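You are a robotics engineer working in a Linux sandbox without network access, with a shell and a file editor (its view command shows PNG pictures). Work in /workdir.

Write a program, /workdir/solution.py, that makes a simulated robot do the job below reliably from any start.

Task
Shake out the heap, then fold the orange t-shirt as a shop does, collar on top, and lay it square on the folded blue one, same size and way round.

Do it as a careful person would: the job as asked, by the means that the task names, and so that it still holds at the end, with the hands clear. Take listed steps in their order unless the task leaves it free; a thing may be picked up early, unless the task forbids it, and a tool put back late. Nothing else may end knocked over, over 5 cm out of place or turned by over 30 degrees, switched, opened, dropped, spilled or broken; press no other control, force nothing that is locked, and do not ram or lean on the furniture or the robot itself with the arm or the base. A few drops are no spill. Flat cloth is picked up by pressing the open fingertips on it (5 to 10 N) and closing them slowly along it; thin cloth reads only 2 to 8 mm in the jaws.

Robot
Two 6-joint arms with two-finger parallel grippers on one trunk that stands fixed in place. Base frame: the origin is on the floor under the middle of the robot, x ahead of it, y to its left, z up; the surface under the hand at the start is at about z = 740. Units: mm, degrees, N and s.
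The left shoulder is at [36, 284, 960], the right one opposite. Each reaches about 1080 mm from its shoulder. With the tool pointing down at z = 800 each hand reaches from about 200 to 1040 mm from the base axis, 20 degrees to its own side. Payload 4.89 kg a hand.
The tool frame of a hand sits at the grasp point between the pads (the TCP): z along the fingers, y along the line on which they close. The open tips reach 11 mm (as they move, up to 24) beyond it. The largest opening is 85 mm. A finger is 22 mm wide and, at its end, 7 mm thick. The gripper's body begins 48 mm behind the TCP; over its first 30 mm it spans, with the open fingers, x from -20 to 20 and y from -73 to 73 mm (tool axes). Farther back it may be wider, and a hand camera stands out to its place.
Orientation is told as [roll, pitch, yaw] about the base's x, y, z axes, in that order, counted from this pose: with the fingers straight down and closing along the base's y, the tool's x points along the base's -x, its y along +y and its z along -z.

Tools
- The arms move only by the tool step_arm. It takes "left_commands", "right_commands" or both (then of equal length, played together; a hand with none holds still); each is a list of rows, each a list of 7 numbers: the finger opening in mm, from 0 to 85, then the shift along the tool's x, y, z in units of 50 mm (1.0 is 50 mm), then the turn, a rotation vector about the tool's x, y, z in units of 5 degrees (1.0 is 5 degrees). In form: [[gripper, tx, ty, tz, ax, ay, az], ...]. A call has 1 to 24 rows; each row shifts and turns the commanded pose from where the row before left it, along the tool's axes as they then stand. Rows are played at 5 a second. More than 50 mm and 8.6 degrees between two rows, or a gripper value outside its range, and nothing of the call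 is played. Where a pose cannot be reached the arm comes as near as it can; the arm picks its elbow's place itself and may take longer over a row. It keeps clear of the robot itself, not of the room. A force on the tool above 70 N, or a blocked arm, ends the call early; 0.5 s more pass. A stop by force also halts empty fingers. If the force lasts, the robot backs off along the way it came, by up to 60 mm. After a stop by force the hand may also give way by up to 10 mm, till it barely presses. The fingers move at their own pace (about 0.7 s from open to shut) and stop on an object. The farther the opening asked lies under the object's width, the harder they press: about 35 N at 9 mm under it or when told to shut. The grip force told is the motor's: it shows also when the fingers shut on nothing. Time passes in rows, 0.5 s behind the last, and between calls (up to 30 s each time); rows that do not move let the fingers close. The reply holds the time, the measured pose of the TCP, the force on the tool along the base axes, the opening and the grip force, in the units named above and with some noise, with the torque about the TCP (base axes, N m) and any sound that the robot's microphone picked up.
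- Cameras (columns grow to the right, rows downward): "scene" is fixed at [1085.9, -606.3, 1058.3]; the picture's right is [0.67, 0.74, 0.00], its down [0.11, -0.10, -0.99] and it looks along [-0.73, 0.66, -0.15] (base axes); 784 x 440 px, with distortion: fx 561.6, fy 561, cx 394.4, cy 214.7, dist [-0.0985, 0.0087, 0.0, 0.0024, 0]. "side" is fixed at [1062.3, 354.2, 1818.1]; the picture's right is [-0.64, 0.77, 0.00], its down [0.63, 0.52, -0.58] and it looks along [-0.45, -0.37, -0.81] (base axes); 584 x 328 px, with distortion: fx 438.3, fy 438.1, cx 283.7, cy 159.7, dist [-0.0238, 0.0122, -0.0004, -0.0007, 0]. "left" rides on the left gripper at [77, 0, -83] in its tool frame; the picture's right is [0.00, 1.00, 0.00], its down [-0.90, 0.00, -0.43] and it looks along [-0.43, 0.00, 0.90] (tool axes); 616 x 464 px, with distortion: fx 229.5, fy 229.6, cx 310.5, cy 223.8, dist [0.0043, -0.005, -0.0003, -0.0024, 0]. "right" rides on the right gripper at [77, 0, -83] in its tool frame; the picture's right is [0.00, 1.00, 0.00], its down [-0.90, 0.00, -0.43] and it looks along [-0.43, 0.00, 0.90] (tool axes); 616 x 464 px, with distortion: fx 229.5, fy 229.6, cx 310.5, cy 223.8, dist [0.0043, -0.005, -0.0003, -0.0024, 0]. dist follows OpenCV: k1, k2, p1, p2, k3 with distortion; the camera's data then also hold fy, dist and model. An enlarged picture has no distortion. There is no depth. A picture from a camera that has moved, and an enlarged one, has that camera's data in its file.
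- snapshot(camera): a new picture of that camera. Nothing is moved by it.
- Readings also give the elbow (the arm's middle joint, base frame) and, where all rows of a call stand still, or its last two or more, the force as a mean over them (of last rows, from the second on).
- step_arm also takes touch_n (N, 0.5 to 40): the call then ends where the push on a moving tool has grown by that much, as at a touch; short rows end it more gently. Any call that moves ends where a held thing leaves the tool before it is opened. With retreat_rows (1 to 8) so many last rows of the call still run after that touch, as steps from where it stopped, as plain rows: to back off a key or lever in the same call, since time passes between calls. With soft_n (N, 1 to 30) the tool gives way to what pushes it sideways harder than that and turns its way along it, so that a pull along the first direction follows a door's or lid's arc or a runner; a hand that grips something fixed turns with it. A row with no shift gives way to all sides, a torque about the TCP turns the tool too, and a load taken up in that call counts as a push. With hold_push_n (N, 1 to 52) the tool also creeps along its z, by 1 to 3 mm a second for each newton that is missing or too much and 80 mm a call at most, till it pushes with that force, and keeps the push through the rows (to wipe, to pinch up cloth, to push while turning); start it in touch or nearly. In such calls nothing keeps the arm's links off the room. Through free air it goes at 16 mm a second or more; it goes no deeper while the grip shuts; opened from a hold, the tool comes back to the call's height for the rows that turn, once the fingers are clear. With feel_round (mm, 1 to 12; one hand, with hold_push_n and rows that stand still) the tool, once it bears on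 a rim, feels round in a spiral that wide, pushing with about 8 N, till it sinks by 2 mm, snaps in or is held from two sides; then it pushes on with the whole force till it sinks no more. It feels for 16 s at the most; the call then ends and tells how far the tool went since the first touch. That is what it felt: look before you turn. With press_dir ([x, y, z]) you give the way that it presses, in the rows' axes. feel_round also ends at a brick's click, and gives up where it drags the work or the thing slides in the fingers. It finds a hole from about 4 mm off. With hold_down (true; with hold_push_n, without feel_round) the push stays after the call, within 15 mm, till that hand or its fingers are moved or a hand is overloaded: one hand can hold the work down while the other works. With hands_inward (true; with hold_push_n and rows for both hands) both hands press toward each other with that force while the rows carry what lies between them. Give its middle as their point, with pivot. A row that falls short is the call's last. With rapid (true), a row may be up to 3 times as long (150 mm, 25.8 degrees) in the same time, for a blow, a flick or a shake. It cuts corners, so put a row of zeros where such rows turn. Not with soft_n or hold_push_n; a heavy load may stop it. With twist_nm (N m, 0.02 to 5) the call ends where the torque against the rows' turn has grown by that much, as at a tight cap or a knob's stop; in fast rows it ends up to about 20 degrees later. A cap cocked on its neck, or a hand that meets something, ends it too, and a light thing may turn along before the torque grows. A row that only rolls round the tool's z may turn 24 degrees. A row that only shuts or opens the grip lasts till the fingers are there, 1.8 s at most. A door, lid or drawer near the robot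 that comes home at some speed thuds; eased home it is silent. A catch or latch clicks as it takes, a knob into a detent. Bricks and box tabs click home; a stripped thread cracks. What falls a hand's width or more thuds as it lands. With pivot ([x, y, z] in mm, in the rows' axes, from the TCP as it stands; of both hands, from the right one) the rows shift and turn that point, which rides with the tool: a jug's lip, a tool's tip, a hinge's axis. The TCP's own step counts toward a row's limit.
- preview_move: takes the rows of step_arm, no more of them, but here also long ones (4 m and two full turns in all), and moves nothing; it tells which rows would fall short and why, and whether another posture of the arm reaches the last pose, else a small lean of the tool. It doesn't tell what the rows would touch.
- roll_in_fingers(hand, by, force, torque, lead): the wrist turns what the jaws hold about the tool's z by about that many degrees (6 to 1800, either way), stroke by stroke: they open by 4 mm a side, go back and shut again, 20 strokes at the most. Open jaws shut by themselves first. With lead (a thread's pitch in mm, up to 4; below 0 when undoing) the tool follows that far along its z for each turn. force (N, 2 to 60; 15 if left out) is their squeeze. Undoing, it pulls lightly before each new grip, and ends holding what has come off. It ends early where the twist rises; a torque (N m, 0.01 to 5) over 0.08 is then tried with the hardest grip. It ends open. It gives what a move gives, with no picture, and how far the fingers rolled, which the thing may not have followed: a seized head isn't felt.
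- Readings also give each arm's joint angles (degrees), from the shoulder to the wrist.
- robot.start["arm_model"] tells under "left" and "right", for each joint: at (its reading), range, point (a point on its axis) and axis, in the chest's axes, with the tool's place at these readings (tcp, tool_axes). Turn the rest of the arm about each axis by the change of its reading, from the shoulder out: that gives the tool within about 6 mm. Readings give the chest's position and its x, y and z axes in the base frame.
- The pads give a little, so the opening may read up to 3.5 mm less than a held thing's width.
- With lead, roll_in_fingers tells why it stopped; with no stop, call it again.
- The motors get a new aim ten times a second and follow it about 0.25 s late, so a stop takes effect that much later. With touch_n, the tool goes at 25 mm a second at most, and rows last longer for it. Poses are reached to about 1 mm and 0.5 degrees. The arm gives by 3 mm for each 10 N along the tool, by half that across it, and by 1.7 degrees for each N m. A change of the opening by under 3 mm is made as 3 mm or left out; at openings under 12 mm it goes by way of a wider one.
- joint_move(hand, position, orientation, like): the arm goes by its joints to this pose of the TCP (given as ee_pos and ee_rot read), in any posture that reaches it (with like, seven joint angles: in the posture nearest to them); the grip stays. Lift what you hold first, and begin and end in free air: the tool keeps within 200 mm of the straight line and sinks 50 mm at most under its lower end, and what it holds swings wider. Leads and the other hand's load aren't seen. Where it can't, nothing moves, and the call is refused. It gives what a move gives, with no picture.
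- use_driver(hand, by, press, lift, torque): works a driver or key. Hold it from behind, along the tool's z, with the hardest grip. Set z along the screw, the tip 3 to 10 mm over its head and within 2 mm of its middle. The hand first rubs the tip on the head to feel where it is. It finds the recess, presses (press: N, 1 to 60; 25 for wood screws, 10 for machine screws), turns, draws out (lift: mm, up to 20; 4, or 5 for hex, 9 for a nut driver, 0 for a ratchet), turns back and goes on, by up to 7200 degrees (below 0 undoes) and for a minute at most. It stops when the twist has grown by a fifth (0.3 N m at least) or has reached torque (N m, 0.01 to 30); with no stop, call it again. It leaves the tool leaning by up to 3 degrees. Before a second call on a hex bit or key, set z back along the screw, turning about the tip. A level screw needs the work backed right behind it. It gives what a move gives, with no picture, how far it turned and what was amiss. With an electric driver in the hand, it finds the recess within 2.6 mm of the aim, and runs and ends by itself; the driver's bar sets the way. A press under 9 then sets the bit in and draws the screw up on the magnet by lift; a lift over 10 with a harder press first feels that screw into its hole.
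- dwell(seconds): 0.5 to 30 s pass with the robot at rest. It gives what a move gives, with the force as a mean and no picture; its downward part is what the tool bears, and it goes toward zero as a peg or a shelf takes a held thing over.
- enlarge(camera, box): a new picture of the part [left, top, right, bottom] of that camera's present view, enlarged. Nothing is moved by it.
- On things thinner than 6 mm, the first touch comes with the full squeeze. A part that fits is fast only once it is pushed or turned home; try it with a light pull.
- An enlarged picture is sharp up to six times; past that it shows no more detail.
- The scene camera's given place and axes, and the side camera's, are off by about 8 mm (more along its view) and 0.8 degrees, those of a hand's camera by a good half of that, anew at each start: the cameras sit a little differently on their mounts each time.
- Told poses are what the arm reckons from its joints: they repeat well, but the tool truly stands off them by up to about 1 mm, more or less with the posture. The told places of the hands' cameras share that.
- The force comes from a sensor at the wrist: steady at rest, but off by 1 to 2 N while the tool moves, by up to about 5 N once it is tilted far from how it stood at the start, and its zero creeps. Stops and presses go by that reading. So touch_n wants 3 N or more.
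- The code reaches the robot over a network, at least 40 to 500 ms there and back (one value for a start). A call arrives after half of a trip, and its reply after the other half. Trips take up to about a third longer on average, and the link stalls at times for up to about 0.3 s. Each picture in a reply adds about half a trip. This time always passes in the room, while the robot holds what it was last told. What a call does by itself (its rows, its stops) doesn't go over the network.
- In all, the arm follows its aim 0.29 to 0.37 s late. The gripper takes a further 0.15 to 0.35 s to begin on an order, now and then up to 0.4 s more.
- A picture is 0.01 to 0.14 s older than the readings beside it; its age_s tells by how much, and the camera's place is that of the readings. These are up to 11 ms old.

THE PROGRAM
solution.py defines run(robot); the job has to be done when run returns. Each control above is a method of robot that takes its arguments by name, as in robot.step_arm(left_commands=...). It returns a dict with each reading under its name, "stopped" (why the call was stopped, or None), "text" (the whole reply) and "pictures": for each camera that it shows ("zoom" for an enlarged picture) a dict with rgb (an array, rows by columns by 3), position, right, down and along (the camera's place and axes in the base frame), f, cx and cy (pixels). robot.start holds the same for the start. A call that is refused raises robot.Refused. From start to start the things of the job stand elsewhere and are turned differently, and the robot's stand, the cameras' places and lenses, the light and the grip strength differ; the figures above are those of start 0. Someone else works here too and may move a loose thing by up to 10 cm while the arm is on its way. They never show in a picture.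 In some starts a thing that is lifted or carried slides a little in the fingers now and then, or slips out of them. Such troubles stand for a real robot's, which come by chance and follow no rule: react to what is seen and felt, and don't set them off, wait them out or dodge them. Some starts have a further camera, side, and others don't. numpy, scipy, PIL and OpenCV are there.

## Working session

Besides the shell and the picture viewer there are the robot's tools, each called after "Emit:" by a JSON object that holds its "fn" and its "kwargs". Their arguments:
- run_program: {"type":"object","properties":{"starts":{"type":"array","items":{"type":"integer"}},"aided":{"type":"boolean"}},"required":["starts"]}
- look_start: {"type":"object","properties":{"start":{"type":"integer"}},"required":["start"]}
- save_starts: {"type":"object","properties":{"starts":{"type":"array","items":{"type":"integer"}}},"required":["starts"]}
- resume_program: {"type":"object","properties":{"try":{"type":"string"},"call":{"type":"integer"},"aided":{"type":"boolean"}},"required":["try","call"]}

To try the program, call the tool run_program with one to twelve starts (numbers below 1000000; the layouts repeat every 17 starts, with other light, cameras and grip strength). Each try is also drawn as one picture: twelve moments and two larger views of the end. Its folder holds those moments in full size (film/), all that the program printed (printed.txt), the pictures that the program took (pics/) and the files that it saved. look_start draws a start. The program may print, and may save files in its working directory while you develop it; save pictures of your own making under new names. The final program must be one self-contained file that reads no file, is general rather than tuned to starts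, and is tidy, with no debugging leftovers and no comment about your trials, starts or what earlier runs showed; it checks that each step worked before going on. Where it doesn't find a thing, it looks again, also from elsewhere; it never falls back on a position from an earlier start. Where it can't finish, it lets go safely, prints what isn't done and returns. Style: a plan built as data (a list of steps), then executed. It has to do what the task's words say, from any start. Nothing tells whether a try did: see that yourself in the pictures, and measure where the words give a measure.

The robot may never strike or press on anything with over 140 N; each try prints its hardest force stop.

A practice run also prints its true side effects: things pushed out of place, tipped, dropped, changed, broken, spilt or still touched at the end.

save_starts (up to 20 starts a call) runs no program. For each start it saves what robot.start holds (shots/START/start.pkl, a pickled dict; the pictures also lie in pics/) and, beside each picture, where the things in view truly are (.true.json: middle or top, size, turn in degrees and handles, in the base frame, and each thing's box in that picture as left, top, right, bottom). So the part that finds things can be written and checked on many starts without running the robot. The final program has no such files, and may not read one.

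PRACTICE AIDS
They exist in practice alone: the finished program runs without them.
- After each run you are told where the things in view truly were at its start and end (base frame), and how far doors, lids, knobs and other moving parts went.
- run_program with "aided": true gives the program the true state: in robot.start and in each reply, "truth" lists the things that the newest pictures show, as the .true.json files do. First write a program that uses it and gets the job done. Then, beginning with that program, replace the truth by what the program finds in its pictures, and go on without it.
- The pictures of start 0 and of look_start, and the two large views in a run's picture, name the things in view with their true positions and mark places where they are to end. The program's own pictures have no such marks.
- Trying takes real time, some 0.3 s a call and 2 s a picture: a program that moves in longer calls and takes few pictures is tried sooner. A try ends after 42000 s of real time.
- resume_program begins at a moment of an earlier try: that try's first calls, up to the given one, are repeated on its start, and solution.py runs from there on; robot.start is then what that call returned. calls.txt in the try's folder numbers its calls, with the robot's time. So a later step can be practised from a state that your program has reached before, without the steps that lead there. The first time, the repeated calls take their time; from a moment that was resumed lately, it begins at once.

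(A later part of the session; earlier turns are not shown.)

View /workdir/w/o.jpg

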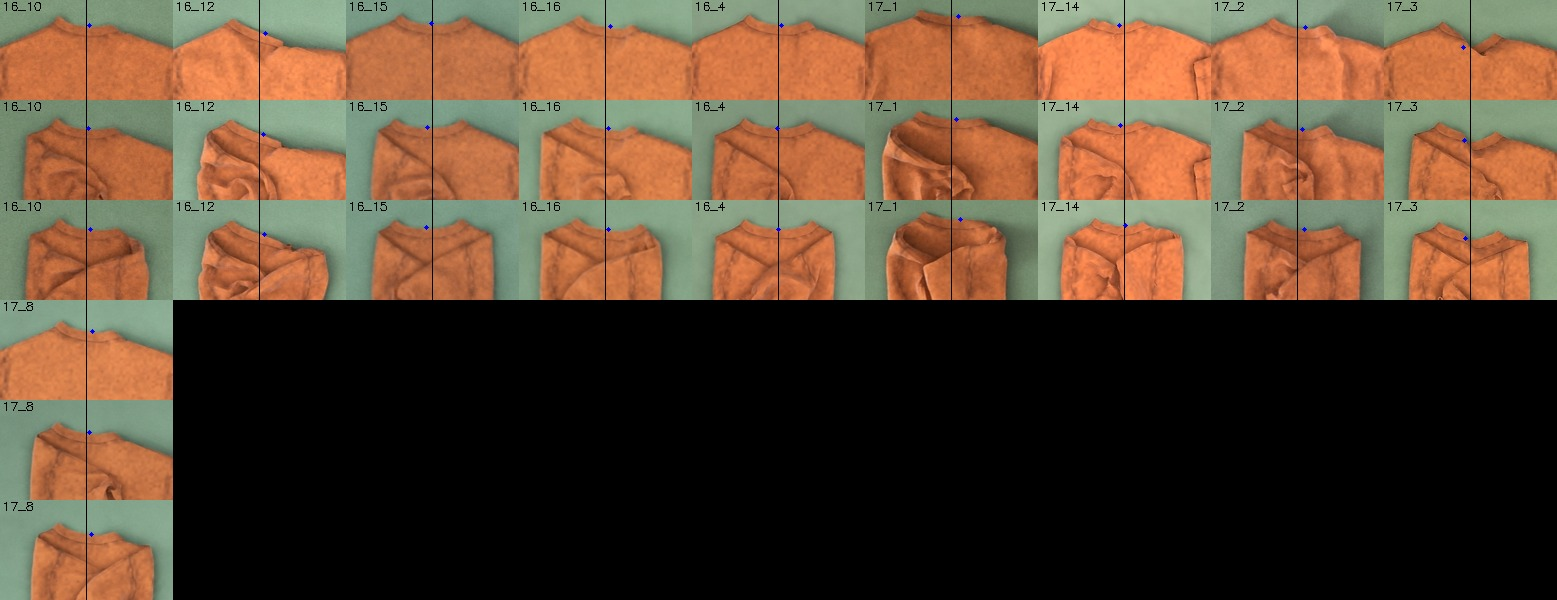

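```bash
cd /workdir && cat mk.sh && ./mk.sh && wc -l solution.py s/*.py && cat s/a_base.py s/b_vision.py
```

```text
#!/bin/bash
# mk.sh [extra files...]
cd /workdir; python - "$@" <<'P'
import sys
parts=[open(f).read().strip('\n') for f in ['s/a_base.py','s/b_vision.py','s/c_arms.py','s/d_job.py']+sys.argv[1:]]
open('solution.py','w').write('\n\n\n'.join(parts)+'\n')
P
  1252 solution.py
   212 s/a_base.py
   245 s/b_vision.py
   261 s/c_arms.py
   532 s/d_job.py
     2 s/x0.py
    42 s/x1.py
    27 s/x2.py
    24 s/x3.py
    49 s/z_debug.py
    10 s/z_state.py
  2656 total
"""Shake out the orange t-shirt, fold it as a shop does and lay it square on the folded blue one.

The job is the list PLAN at the end of this file. Each step looks at the shirt, moves it with both
hands and checks the outcome. Lengths are in mm and angles in degrees; heights count from the table
top, and a hand's place is that of its shut finger tips.
"""
import contextlib
import functools
import itertools
import math
from collections import namedtuple

import cv2
import numpy as np
from scipy.optimize import least_squares
from scipy.spatial.transform import Rotation

# The robot
SIDE = {"left": 1, "right": -1}
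SHOULDER = {hand: np.array([60.0, 420.0 * side, 220.0]) for hand, side in SIDE.items()}
UPPER_ARM, FOREARM, WRIST_OFFSET, WRIST, HAND = 425.0, 392.0, 127.0, 100.0, 266.0
MOST_BENT, MOST_STRETCHED = 172.0, 808.0  # from the shoulder to the wrist
MOST_PITCH = 36  # beyond this, the camera under a pitched hand meets the table
TIPS = 24.0  # the shut tips beyond the TCP
LENS = np.array([77.0, 0.0, -83.0 - TIPS])  # a hand's camera from the tips, in tool axes
CLEAR_ROWS = 258  # further down, the fingers stand in a hand camera's picture
OPEN, SHUT, EMPTY = 85.0, 0.0, 0.8  # openings; cloth in the jaws reads more than EMPTY
SLOW, FAST = 48.0, 140.0  # a hand's way in one row
TABLE = 740.0  # the table's height over the floor, until it has been felt
WORKTOP = 180.0  # furniture beside the table may stand so much higher

# The shirt
HEM, LENGTH, COLLAR = 318.0, 425.0, 98.0
SOFT_EDGE = 5.5  # a folded shirt is rounded, and shows so much smaller on each side than it is

UP = np.array([0.0, 0.0, 1.0])


class Missed(Exception):
    """A step did not work, but can be tried again from how the shirt lies."""


class Spoilt(Exception):
    """A step left the shirt in a state from which the job has to go back."""


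class Slipped(Spoilt):
    """A hand has lost the cloth."""


# ---------------------------------------------------------------- geometry

def vec(*values):
    return np.array(values, float)


def at(place, z):
    return vec(place[0], place[1], z)


def length(v):
    return float(np.linalg.norm(v))


def unit(v):
    return v / np.maximum(np.linalg.norm(v, axis=-1, keepdims=True), 1e-9)


def along(angle):
    return vec(math.cos(math.radians(angle)), math.sin(math.radians(angle)))


def heading(v):
    return math.degrees(math.atan2(v[1], v[0]))


def wrap(angle):
    return (angle + 180) % 360 - 180


def turned(rotation_vector):
    return cv2.Rodrigues(np.radians(rotation_vector))[0]


def turn_between(R, S):
    return Rotation.from_matrix(R.T @ S).as_rotvec(degrees=True)


def lean(R, toward, angle):
    """The tool R, leaned so that its fingers point toward a level direction."""
    return turned(angle * unit(vec(toward[1], -toward[0], 0))) @ R


def tool(yaw, pitch=0.0):
    """Fingers down, then pitched to point toward yaw; the jaws close across that direction."""
    return lean(turned(yaw * UP) @ np.diag([-1.0, 1.0, -1.0]), along(yaw), pitch)


class Frame:
    """Level axes: a runs along the heading, b to its left."""

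    def __init__(self, origin, angle):
        self.origin, self.heading = np.array(origin[:2], float), wrap(angle)
        self.ahead, self.left = along(angle), along(angle + 90)

    def point(self, a, b=0.0):
        return self.origin + a * self.ahead + b * self.left

    def local(self, points):
        return (points - self.origin) @ np.array([self.ahead, self.left]).T

    def moved(self, a=0.0, b=0.0, angle=0.0):
        return Frame(self.point(a, b), self.heading + angle)


# ---------------------------------------------------------------- what the arms can reach

def wrist_of(hand, p, R):
    """From the shoulder: the wrist's middle, its knuckle, and the normal of the arm's plane."""
    w = p - HAND * R[:, 2] - SHOULDER[hand]
    angle = math.atan2(w[1], w[0]) + SIDE[hand] * math.asin(min(WRIST_OFFSET / math.hypot(w[0], w[1]), 1))
    nx, ny = -math.sin(angle), math.cos(angle)
    x, y, z = R[:, 2]
    return w, w - WRIST * unit(vec(-z * ny, z * nx, x * ny - y * nx)), vec(nx, ny, 0)


def stretch(hand, p, R):
    _, knuckle, normal = wrist_of(hand, p, R)
    return length(knuckle + SIDE[hand] * WRIST_OFFSET * normal)


def reaches(hand, p, R):
    w, knuckle, _ = wrist_of(hand, p, R)
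    within_last_joint = unit(w - knuckle) @ R[:, 0] < math.cos(math.radians(12))
    return within_last_joint and MOST_BENT <= stretch(hand, p, R) <= MOST_STRETCHED


def within_reach(hand, p, R):
    """The pose itself if the arm is long enough for it; else leaned outward, and at last drawn in."""
    outward = unit(at(p - SHOULDER[hand], 0))
    best = (np.inf, R)
    for angle in range(66):
        S = lean(R, outward, angle)
        excess = stretch(hand, p, S) - MOST_STRETCHED
        if excess <= 0:
            return p, S
        best = min(best, (excess, S), key=lambda option: option[0])
    return p - best[0] * outward, best[1]


def arm_spheres(hand, p, R):
    w, knuckle, normal = wrist_of(hand, p, R)
    inward, ahead = -SIDE[hand] * normal, np.cross(normal, UP)
    end = knuckle - WRIST_OFFSET * inward
    d = length(end)
    bend = math.acos(np.clip((UPPER_ARM ** 2 + d * d - FOREARM ** 2) / (2 * UPPER_ARM * d), -1, 1))
    rise = math.atan2(end[2], end @ ahead) + bend
    elbow = UPPER_ARM * (math.cos(rise) * ahead + math.sin(rise) * UP)
    lens = p + R @ LENS - SHOULDER[hand]
    links = [(138 * inward, elbow + 138 * inward, 60), (elbow, end, 48), (end - 20 * inward, knuckle, 52),
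             (knuckle, w, 52), (w, w + 190 * R[:, 2], 48), (lens, lens, 35)]
    middles = np.vstack([np.linspace(a, b, 6) for a, b, _ in links])
    return SHOULDER[hand] + middles, np.repeat([radius for _, _, radius in links], 6)


def gap(poses):
    """The least room between the two arms."""
    if len(poses) < 2:
        return np.inf
    (p, r), (q, s) = (arm_spheres(hand, *poses[hand][:2]) for hand in SIDE)
    return float((np.linalg.norm(p[:, None] - q, axis=2) - r[:, None] - s).min())


def clears(hand, p, R, on_table):
    """Whether forearm and wrist are over the table wherever they come lower than a worktop."""
    middles, radii = (values[6:24] for values in arm_spheres(hand, p, R))
    return ((middles[:, 2] - radii > WORKTOP) | (on_table(middles[:, :2]) > radii)).all()


Grip = namedtuple("Grip", "place yaw pitch")


def pinch_grips(wishes, on_table):
    """The grips nearest to the wished ones (hand: Grip) that the arms can take together, or None.

    The tool is only turned and pitched, so that both finger tips stay at one height."""
    def pose(grip):
        return at(grip.place, 0), tool(grip.yaw, grip.pitch)

    def fits(hand, grip):
        return reaches(hand, *pose(grip)) and clears(hand, *pose(grip), on_table)

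    changes = sorted(itertools.product(range(-90, 91, 15), range(-48, 37, 4)),
                     key=lambda change: math.hypot(change[0] / 2.5, change[1]))
    for apart in (0, 8, 16, 24):
        grips = {}
        for hand, (place, yaw, pitch) in wishes.items():
            options = (Grip(place, yaw + turn, min(pitch + apart + more, MOST_PITCH)) for turn, more in changes)
            grips[hand] = next((grip for grip in options if fits(hand, grip)), None)
        if any(grip is None for grip in grips.values()):
            return None
        if gap({hand: pose(grip) for hand, grip in grips.items()}) > 32:
            return grips
    return None


def facing(places, pitch=0.0):
    """Wishes for two hands at these places: the jaws close across the line between them."""
    yaw = heading(places["right"] - places["left"])
    return {"left": Grip(places["left"], yaw, pitch), "right": Grip(places["right"], yaw + 180, pitch)}


# ---------------------------------------------------------------- pictures

def camera_axes(picture):
    return np.array([picture["right"], picture["down"], picture["along"]], float).T


def lens_of(picture):
    K = np.array([[picture["f"], 0, picture["cx"]], [0, picture.get("fy", picture["f"]), picture["cy"]], [0, 0, 1.0]])
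    return K, np.zeros(5) if picture.get("dist") is None else np.array(picture["dist"], float)


def corrected(picture, error, table=0.0):
    """The picture with its camera put right by a mount error (shift, turn), its height counted from the table."""
    axes = camera_axes(picture)
    right, down, ahead = (axes @ turned(error[3:])).T
    position = vec(*picture["position"]) + axes @ error[:3] - table * UP
    return dict(picture, position=position, right=right, down=down, along=ahead)


def pixels(picture, points):
    K, (k1, k2, p1, p2, k3) = lens_of(picture)
    q = (points - picture["position"]) @ camera_axes(picture)
    x, y = (np.clip(q[..., i] / np.maximum(q[..., 2], 1e-3), -3, 3) for i in (0, 1))
    r2 = x * x + y * y
    radial = 1 + k1 * r2 + k2 * r2 ** 2 + k3 * r2 ** 3
    u = K[0, 0] * (x * radial + 2 * p1 * x * y + p2 * (r2 + 2 * x * x)) + K[0, 2]
    v = K[1, 1] * (y * radial + p1 * (r2 + 2 * y * y) + 2 * p2 * x * y) + K[1, 2]
    return np.where(r2 < 3.2, u, -1e4).astype("f4"), v.astype("f4")


def mount_errors(shots):
    """How each hand's camera sits off its told place, from the points that pictures (hand, picture) share."""
    sift = cv2.SIFT_create(1500, contrastThreshold=0.015, enable_precise_upscale=True)
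    found = []
    for _, picture in shots:
        keys, looks = sift.detectAndCompute(cv2.cvtColor(picture["rgb"], cv2.COLOR_RGB2GRAY), None)
        xy = cv2.undistortPoints(np.array([[key.pt] for key in keys]), *lens_of(picture))[:, 0]
        found.append((np.c_[xy, np.ones(len(xy))], looks))
    pairs = []
    for i, j in itertools.combinations(range(len(shots)), 2):
        nearest = cv2.BFMatcher().knnMatch(found[i][1], found[j][1], k=2)
        good = [first for first, second in nearest if first.distance < 0.8 * second.distance]
        pairs.append((i, j, found[i][0][[m.queryIdx for m in good]], found[j][0][[m.trainIdx for m in good]]))

    def by_hand(errors):
        return dict(zip(SIDE, errors.reshape(2, 6)))

    def meetings(errors):
        """For each pair of rays: their miss in pixels, how far off and how high they meet, that height in pixels."""
        pictures = [corrected(picture, by_hand(errors)[hand]) for hand, picture in shots]
        rows = []
        for i, j, a, b in pairs:
            p, q = pictures[i], pictures[j]
            a, b, base = a @ camera_axes(p).T, b @ camera_axes(q).T, q["position"] - p["position"]
            normal = np.cross(a, b)
            size = np.maximum(np.linalg.norm(normal, axis=1), 1e-5)
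            s, t = ((np.cross(base, ray) * normal).sum(1) / size ** 2 for ray in (b, a))
            scale = p["f"] / np.maximum(abs(s + t) / 2, 1)
            z = p["position"][2] + s * a[:, 2]
            rows.append(np.c_[normal @ base / size * scale, np.minimum(s, t), z, z * scale * size / (a * a).sum(1)])
        return np.vstack(rows).T

    def residuals(errors, true, floor):
        miss, _, _, off_floor = meetings(errors)
        return np.r_[miss[true] / 0.8, off_floor[floor] / 1.6, errors / usual]

    errors, usual = np.zeros(12), np.tile([4, 4, 4, 0.45, 0.45, 0.45], 2)
    for gate in (8.0, 3.0, 1.5):
        miss, far, z, off_floor = meetings(errors)
        true = (abs(miss) < gate) & (far > 200) & (z > -150)
        floor = true & (abs(off_floor) < gate) & (z < 100)
        errors = least_squares(residuals, errors, loss="soft_l1", x_scale=usual, args=(true, floor)).x
    return by_hand(errors)


def morph(mask, operation, radius):
    disc = cv2.getStructuringElement(cv2.MORPH_ELLIPSE, (2 * int(radius) + 1,) * 2)
    return cv2.morphologyEx(mask.astype("u1"), operation, disc) > 0


def largest(mask):
    """The largest patch of a mask, with its holes filled."""
    rings = cv2.findContours(mask.astype("u1"), cv2.RETR_EXTERNAL, cv2.CHAIN_APPROX_NONE)[0]
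    patch = np.zeros(mask.shape, "u1")
    if rings:
        cv2.drawContours(patch, [max(rings, key=cv2.contourArea)], 0, 1, -1)
    return patch > 0


class TopView:
    """A picture redrawn as a map of the level z around a middle, with its colours sorted."""

    def __init__(self, picture, middle, half, z, cell=1.0):
        self.picture, self.corner, self.z, self.cell = picture, middle - half, z, cell
        steps = np.arange(0, 2 * half, cell)
        self.places = self.corner + np.stack(np.meshgrid(steps, steps), -1)
        rgb, self.seen = self.redrawn(picture, z)
        tone = np.log(cv2.GaussianBlur(rgb, (0, 0), 0.8) + 8)
        red, blue = tone[..., 0] - tone[..., 1], tone[..., 2] - tone[..., 1]
        self.orange = self.seen & (red > 0.3) & (red + blue > -0.13)
        self.blue = self.seen & (blue > 0.14) & (red < -0.08)
        self.table = self.seen & (red + blue < -0.18) & (red < -0.01)

    def redrawn(self, picture, z):
        u, v = pixels(picture, np.dstack([self.places, np.full(self.places.shape[:2], z)]))
        rows, columns = picture["rgb"].shape[:2]
        seen = (u > 0) & (u < columns - 1) & (v > 0) & (v < picture.get("clear_rows", rows) - 1)
        return cv2.remap(picture["rgb"], u, v, cv2.INTER_LINEAR).astype("f4"), seen

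    def value(self, field, places):
        cells = np.rint((places - self.corner) / self.cell).astype(int).clip(0, len(field) - 1)
        return field[cells[..., 1], cells[..., 0]]

    def heights(self, other, levels):
        """For each cell, the level at which the grain of this picture and of another one agree best."""
        def blur(field, size):
            return cv2.GaussianBlur(field, (0, 0), size / self.cell)

        def grain(picture, z):
            grey = np.log(self.redrawn(picture, z)[0] + 8).sum(2)
            return blur(grey, 1) - blur(grey, 5)

        def agreement(a, b):
            return blur(a * b, 7) / np.sqrt(blur(a * a, 7) * blur(b * b, 7) + 1e-12)

        return levels[np.argmax([agreement(grain(self.picture, z), grain(other, z)) for z in levels], 0)]


def mostly(views, colour):
    return sum(getattr(view, colour) * 2 - view.seen for view in views) > 0


def table_top(views):
    top = largest(morph(mostly(views, "table"), cv2.MORPH_OPEN, 2)).astype("u1")
    if not top.any():
        raise Missed("the table is not in view")
    return cv2.fillConvexPoly(top, cv2.convexHull(cv2.findNonZero(top)), 1) > 0


def room(view, mask):
    """For each cell, how far it lies within the mask."""
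    return view.cell * cv2.distanceTransform(np.pad(mask, 1).astype("u1"), cv2.DIST_L2, 5)[1:-1, 1:-1]


Corner = namedtuple("Corner", "place inward angle crispness index")
Box = namedtuple("Box", "frame long wide")


class Outline:
    """The outline of the largest patch of one colour in a top view; a print on the cloth belongs to it."""

    def __init__(self, view, colour):
        colour = morph(colour, cv2.MORPH_OPEN, 2)
        self.view = view
        self.mask = largest(colour | morph(largest(colour), cv2.MORPH_CLOSE, 14) & ~view.table)
        self.area = self.mask.sum() * view.cell ** 2
        if self.area < 5000:
            raise Missed("the cloth is not in view")
        self.print_area = (self.mask & ~morph(colour, cv2.MORPH_DILATE, 2)).sum() * view.cell ** 2
        self.whole = not (self.mask & morph(~np.pad(view.seen[1:-1, 1:-1], 1), cv2.MORPH_DILATE, 3)).any()
        cells = cv2.findContours(self.mask.astype("u1"), cv2.RETR_EXTERNAL, cv2.CHAIN_APPROX_NONE)[0][0][::-1, 0]
        ring = view.corner + view.cell * (cells + np.roll(cells, 1, 0) + np.roll(cells, -1, 0)) / 3
        run = np.r_[0, np.linalg.norm(np.diff(ring, axis=0), axis=1).cumsum()]
        self.ring = np.stack([np.interp(np.arange(run[-1]), run, xy) for xy in ring.T], 1)  # anticlockwise, each mm
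        self.middle = (self.ring.min(0) + self.ring.max(0)) / 2

    def extent(self, frame, near=0.0, within=np.inf):
        """From where to where the cloth reaches along the frame's a, within so much of b = near."""
        a, b = frame.local(self.ring).T
        a = a[abs(b - near) <= within]
        if not len(a):
            raise Spoilt("the cloth does not lie where it should")
        return vec(a.min(), a.max())

    def sides(self, frame, a, within=8.0):
        """The b of the cloth's right and left edge at this a."""
        return self.extent(frame.moved(angle=90), -a, within)

    def corners(self):
        """The outline's corners. Those of the garment are crisp; where it is only bent over they are round."""
        def opening(span):
            back, on = (unit(np.roll(self.ring, k, 0) - self.ring) for k in (span, -span))
            angle = np.degrees(np.arctan2(on[:, 0] * back[:, 1] - on[:, 1] * back[:, 0], (on * back).sum(1))) % 360
            return angle, unit(back + on)

        (close, _), (wide, inward) = opening(7), opening(24)
        both = close + wide
        peaks = (wide < 135) & (both <= np.min([np.roll(both, k) for k in range(-20, 21)], 0))
        crisp = np.clip((150 - close) / 45, 0, 1) * np.clip((close - wide - 70) / -45, 0, 1)
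        return [Corner(self.ring[i], inward[i], wide[i], crisp[i], i) for i in np.flatnonzero(peaks)]

    def hem(self):
        """A frame in the middle of the hem, heading away from the shirt, and the hem's length; or None.

        The hem is a straight edge of its length between two corners."""
        best, least = None, np.inf
        for p, q in itertools.permutations(self.corners(), 2):
            span = length(q.place - p.place)
            frame = Frame((p.place + q.place) / 2, heading(q.place - p.place) - 90)
            edge = np.roll(self.ring, -p.index, 0)[:(q.index - p.index) % len(self.ring)]
            bow = abs(frame.local(edge)[:, 0]).max()
            doubt = abs(span - HEM) / 30 + bow / 15 + (abs(p.angle - 90) + abs(q.angle - 90)) / 60
            if HEM - 40 < span < HEM + 18 and bow < 22 and len(edge) < 1.15 * span and doubt < least:
                best, least = (frame, span), doubt
        return best

    def neck(self, axis):
        """The middle between the two points of the collar, at the back end of a frame."""
        def tips(middle):
            return np.mean([a[abs(b - middle - side * COLLAR / 2) < 5].min(initial=0) for side in (1, -1)])

        a, b = axis.local(self.ring).T
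        middles = np.arange(-45, 46)
        reach = np.array([tips(middle) for middle in middles])
        return axis.point(reach.min(), middles[reach < reach.min() + 1.5].mean())

    def box(self, near=None):
        """The box along the line midway between the cloth's sides, headed near a heading or else the long way."""
        middle, size, angle = cv2.minAreaRect(self.ring.astype("f4"))
        quarter = int(size[1] > size[0]) if near is None else round(wrap(near - angle) / 90)
        frame, stations = Frame(middle, angle + 90 * quarter), size[quarter % 2] * np.linspace(-0.35, 0.35, 15)
        slope = np.polyfit(stations, [self.sides(frame, a).mean() for a in stations], 1)[0]
        frame = frame.moved(angle=math.degrees(slope))
        low, high = frame.local(self.ring).min(0), frame.local(self.ring).max(0)
        return Box(frame.moved(*(low + high) / 2), *(high - low))

    def bulge(self, box):
        """How far anything sticks out of the cloth's long sides."""
        edges = [abs(self.sides(box.frame, a, 2)) for a in box.long * np.linspace(-0.38, 0.38, 39)]
        return box.wide / 2 - np.percentile(edges, 35, axis=0).min()

    def collar_box(self):
        """The box of a folded shirt, headed to the collar: neck and shoulders leave that end less full."""
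        frame, long, wide = self.box()
        a = frame.local(self.view.places[self.mask])[:, 0]
        fuller_ahead = (a > long / 2 - 22).sum() > (a < 22 - long / 2).sum()
        return Box(frame.moved(angle=180 * fuller_ahead), long, wide)

    def lies_as_in(self, view):
        """Whether a later view of a part of the shirt shows its edges in the same places."""
        before = self.view.value(self.mask, view.places)
        gone = morph(before, cv2.MORPH_ERODE, 10) & view.table
        come = ~morph(before, cv2.MORPH_DILATE, 10) & view.orange
        return (gone | come).sum() * view.cell ** 2 < 250
```

```bash
cd /workdir && cat s/c_arms.py
```

```text
# ---------------------------------------------------------------- the arms

# A point on a hand's way; what is None stays as it was. The stride is the way made in one row.
Way = namedtuple("Way", "place R opening stride", defaults=(None, None, None, SLOW))
REST = {}
MOST_ROWS = 24


def both(way):
    return dict.fromkeys(SIDE, way)


def parked(hand):
    return Way(vec(420, 600 * SIDE[hand], 420), tool(0), OPEN, FAST)


def abreast(frame, z, half, opening=None, stride=SLOW, pitches=None):
    """The hands to both sides of a frame's origin, their jaws closing along its heading.

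    Unless pitches are given, they stand as upright as the room between the arms allows."""
    def station(pitches):
        return {hand: Way(at(frame.point(0, side * half), z), tool(frame.heading - 90 * side, pitch), opening, stride)
                for (hand, side), pitch in zip(SIDE.items(), pitches)}

    def room_enough(ways):
        return min(gap({hand: within_reach(hand, way.place, way.R) for hand, way in ways.items()}), 42)

    return station(pitches) if pitches else max((station((p, p)) for p in range(0, 31, 6)), key=room_enough)


def misreach(hand, way):
    """By how much the arm is too short or too long for a way point."""
    s = stretch(hand, way.place, way.R)
    return abs(np.clip(s, MOST_BENT, MOST_STRETCHED - 4) - s)


def close_abreast(frame, z, half, wished):
    """The pitches nearest to the wished ones with which two hands close together reach and keep clear."""
    def poses(pitches):
        return abreast(frame, z, half, pitches=pitches)

    def within(hand):
        misfit = {pitch: misreach(hand, poses((pitch, pitch))[hand]) for pitch in range(-20, MOST_PITCH + 1, 2)}
        return [pitch for pitch in misfit if misfit[pitch] == min(misfit.values())]

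    options = sorted(itertools.product(*map(within, SIDE)), key=lambda pitches: length(vec(*pitches) - wished))
    return next((pitches for pitches in options if gap(poses(pitches)) > 38), max(options, key=sum))


def tip_setback(opening):
    """How far the open finger tips stand behind the place where they shut."""
    return 57.0 - math.sqrt(57.0 ** 2 - (opening / 2 - 6) ** 2)


class Arms:
    def __init__(self, robot):
        self.robot, self.reading, self.table = robot, robot.start, TABLE
        self.holding = set()
        self.aim = {hand: Way(*self.pose(hand), OPEN) for hand in SIDE}
        self.wished = {hand: self.aim[hand].R for hand in SIDE}

    def pose(self, hand):
        turn = Rotation.from_euler("xyz", self.reading[hand + "_ee_rot"], degrees=True)
        R = turn.as_matrix() @ tool(0)
        return vec(*self.reading[hand + "_ee_pos"]) + TIPS * R[:, 2] - self.table * UP, R

    def take_bearings(self):
        self.aim = {hand: Way(*self.pose(hand), self.aim[hand].opening) for hand in SIDE}

    def place(self, hand):
        return self.aim[hand].place

    def rows(self, start, end):
        """One row of step_arm, from one way point to the next."""
        shift = end.place - TIPS * end.R[:, 2] - start.place + TIPS * start.R[:, 2]
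        return [float(v) for v in (end.opening, *(shift @ start.R / 50), *(turn_between(start.R, end.R) / 5))]

    def leg(self, begin, start, end, stride, rapid):
        """The way points from start to end, so close together that each makes a row."""
        def between(hand, share):
            (p, R, _, _), (q, S, opening, _) = start[hand], end[hand]
            return Way(*within_reach(hand, p + share * (q - p), R @ turned(share * turn_between(R, S))), opening)

        def short(row):
            return length(row[1:4]) * 50 <= stride and length(row[4:]) * 5 <= (25 if rapid else 8.4)

        fewest = max(length(end[hand].place - start[hand].place) for hand in SIDE) // stride
        for count in range(max(int(fewest), 1), 80):
            points = [{hand: between(hand, k / count) for hand in SIDE} for k in range(1, count + 1)]
            if all(short(self.rows(a[hand], b[hand])) for a, b in zip([begin] + points, points) for hand in SIDE):
                return points
        raise Spoilt("the arms have no smooth way there")

    def path(self, stations):
        """The way points through the stations (hand: Way), and the last station with its gaps filled."""
        rapid = any(way.stride > SLOW for station in stations for way in station.values())
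        points, now = [self.aim], {hand: self.aim[hand]._replace(R=self.wished[hand]) for hand in SIDE}
        for station in stations:
            then = {hand: Way(*(old if new is None else new for old, new in zip(now[hand], station.get(hand, Way()))))
                    for hand in SIDE}
            stride = min((way.stride for way in station.values()), default=SLOW)
            points += self.leg(points[-1], now, then, stride, rapid)
            now = then
        return points, now, rapid

    def move(self, *stations, **options):
        """Pass the stations in turn. True if a touch that was asked for ended the move."""
        points, last, rapid = self.path(stations)
        self.wished = {hand: last[hand].R for hand in SIDE}
        calls = [points[first:first + MOST_ROWS + 1] for first in range(0, len(points) - 1, MOST_ROWS)]
        return any(self.play(call, rapid=rapid, **options) for call in calls)

    def travel(self, ways):
        """Rise and go through free air; a hand without a way parks. Where the arms would meet, one goes first."""
        goal = {hand: ways.get(hand) or parked(hand) for hand in SIDE}
        routes = [[self.lift(170), *first, goal, REST] for first in [[]] + [[{hand: goal[hand]}] for hand in SIDE]]
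        self.move(*max(routes, key=lambda route: np.minimum([gap(ways) - 45 for ways in self.path(route)[0]], 0).sum()))

    def play(self, points, **options):
        """One call of step_arm, with a check that the hands got there and still hold their cloth."""
        commands = {hand + "_commands": [self.rows(a[hand], b[hand]) for a, b in zip(points, points[1:])]
                    for hand in SIDE}
        self.reading = self.robot.step_arm(**commands, **options)
        self.aim, stopped = points[-1], self.reading["stopped"]
        lost = {hand for hand in self.holding if self.reading[hand + "_grip_width"] < EMPTY}
        off = max(length(self.pose(hand)[0] - self.place(hand)) for hand in SIDE)
        if stopped or off > 15:
            self.take_bearings()
            self.wished = {hand: self.aim[hand].R for hand in SIDE}
        if lost:
            self.holding -= lost
            raise Slipped("the cloth slipped out of the fingers")
        if stopped and "touch_n" in options:
            return True
        if stopped or off > 15:
            raise Spoilt(f"the arms did not get there ({stopped or 'out of reach'})")
        return False

    def lift(self, z):
        return {hand: Way(at(self.place(hand), max(self.place(hand)[2], z)), stride=FAST) for hand in SIDE}

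    def feel(self, hand, grip, opening, start):
        """Lower a hand until it touches, and tell the height of what it touched."""
        R, setback = tool(grip.yaw, grip.pitch), tip_setback(opening)
        self.move({hand: Way(at(grip.place, start), R, opening, FAST)})
        if not self.move({hand: Way(at(grip.place, -45), stride=6)}, touch_n=6):
            raise Missed("the fingers found nothing to touch")
        felt = self.pose(hand)[0][2] + setback - 11 * abs(R[2, 0])
        self.move({hand: Way(at(grip.place, felt + 45))})
        return felt

    def hover(self, grips, opening):
        self.travel({hand: Way(at(g.place, 150), tool(g.yaw, g.pitch), opening, FAST) for hand, g in grips.items()})
        self.take_bearings()

    def pinch(self, grips, opening, floor, least=EMPTY):
        """From over the grips, press the open finger tips on the cloth and shut them along the level floor."""
        def station(z, jaws, stride=SLOW):
            return {hand: Way(at(g.place, floor + z + 8 * abs(tool(g.yaw, g.pitch)[2, 0])), None, jaws, stride)
                    for hand, g in grips.items()}

        self.move(station(60, opening), station(11, opening, 25), station(-tip_setback(opening), opening),
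                  station(0, SHUT), REST)
        if any(self.reading[hand + "_grip_width"] < least for hand in grips):
            self.move(station(0, opening), station(60, opening))
            raise Missed("the fingers shut on too little cloth")
        self.holding = set(grips)

    def release(self, *stations):
        self.holding = set()
        self.move(*stations)


# ---------------------------------------------------------------- the hands' cameras

SURVEY_POSES = [((480, 230, 490), -75, 0), ((400, 300, 410), 50, 0), ((560, 220, 510), 0, -8)]
SURVEY_SHIFTS = [(0, -60, 0), (90, 110, 0), (60, -220, 0)]


def view_pose(hand, middle, height):
    """The pose in which a hand's camera has a place in the middle of its clear rows, as steeply as it can."""
    yaw = heading(middle - SHOULDER[hand][:2])
    for back in range(0, 600, 15):
        R = tool(yaw, math.degrees(math.atan2(back, height)) - 7.5)
        p = at(middle - back * along(yaw), height) - R @ LENS
        if stretch(hand, p, R) <= MOST_STRETCHED - 18:
            break
    return p, R


class Eyes:
    def __init__(self, robot, arms):
        self.robot, self.arms = robot, arms
        self.errors, self.shots, self.surveys = None, [], 0

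    def right(self, hand, picture):
        return corrected(picture, self.errors[hand], self.arms.table)

    def snapshot(self, hand):
        return dict(self.robot.snapshot(camera=hand)["pictures"][hand], clear_rows=CLEAR_ROWS)

    def glance(self, hand, middle, half, z):
        """What a hand's camera shows of a place from where it is."""
        return TopView(self.right(hand, self.snapshot(hand)), middle, half, z)

    def survey(self):
        """Take pictures of the whole table, each time from somewhere else."""
        shift, self.shots = SURVEY_SHIFTS[self.surveys % len(SURVEY_SHIFTS)], []
        self.surveys += 1
        for place, yaw, pitch in SURVEY_POSES:
            self.arms.travel({hand: Way(vec(1, side, 1) * place + shift, tool(side * yaw, pitch), OPEN, FAST)
                              for hand, side in SIDE.items()})
            self.shots += [(hand, self.snapshot(hand)) for hand in SIDE]
        if self.errors is None:
            self.errors = mount_errors([(hand, self.robot.start["pictures"][hand]) for hand in SIDE] + self.shots)

    def maps(self, z):
        return [TopView(self.right(*shot), vec(700, -50), 850, z, cell=5.0) for shot in self.shots]

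    def pictures(self, middle, height, count=1):
        """Enlarged pictures of a place, the last one from right above and any others from beside that."""
        hand = min(SIDE, key=lambda hand: abs(length(middle - SHOULDER[hand][:2]) - 520))
        p, R = view_pose(hand, middle, height)
        taken = []
        for beside in range(count - 1, -1, -1):
            self.arms.travel({hand: Way(p + beside * 0.2 * height * R[:, 1], R, OPEN, FAST)})
            zoom = self.robot.enlarge(camera=hand, box=[136, 0, 480, CLEAR_ROWS])["pictures"]["zoom"]
            taken.append(self.right(hand, zoom))
        return taken

    def find(self, colour, z):
        """Where the survey shows the largest patch of a colour on the table."""
        maps = self.maps(z)
        patch = largest(morph(mostly(maps, colour) & table_top(self.maps(0)), cv2.MORPH_OPEN, 2))
        if not patch.any():
            raise Missed(f"no {colour} shirt is in view")
        return maps[0].places[patch].mean(0)

    def outline(self, colour, middle, height, z, measure=False):
        """The outline of a colour near a place, drawn at level z or, with measure, at the level that it lies on."""
        for attempt in range(4):
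            pictures = self.pictures(middle, height, 1 + measure)
            view = TopView(pictures[-1], middle, 0.6 * height, z)
            try:
                outline = Outline(view, getattr(view, colour))
            except Missed:
                self.survey()
                middle = self.find(colour, z)
                continue
            if outline.whole or attempt == 3:
                break
            middle, height = outline.middle, min(height + 90, 700)
        else:
            raise Missed(f"no {colour} shirt is in view")
        if measure:
            coarse = TopView(pictures[-1], outline.middle, 130, z, cell=1.5)
            levels = coarse.heights(pictures[0], np.arange(-10.0, 130, 2))
            view = TopView(pictures[-1], middle, 0.6 * height, np.median(levels[getattr(coarse, colour)]))
            outline = Outline(view, getattr(view, colour))
        return outline
```

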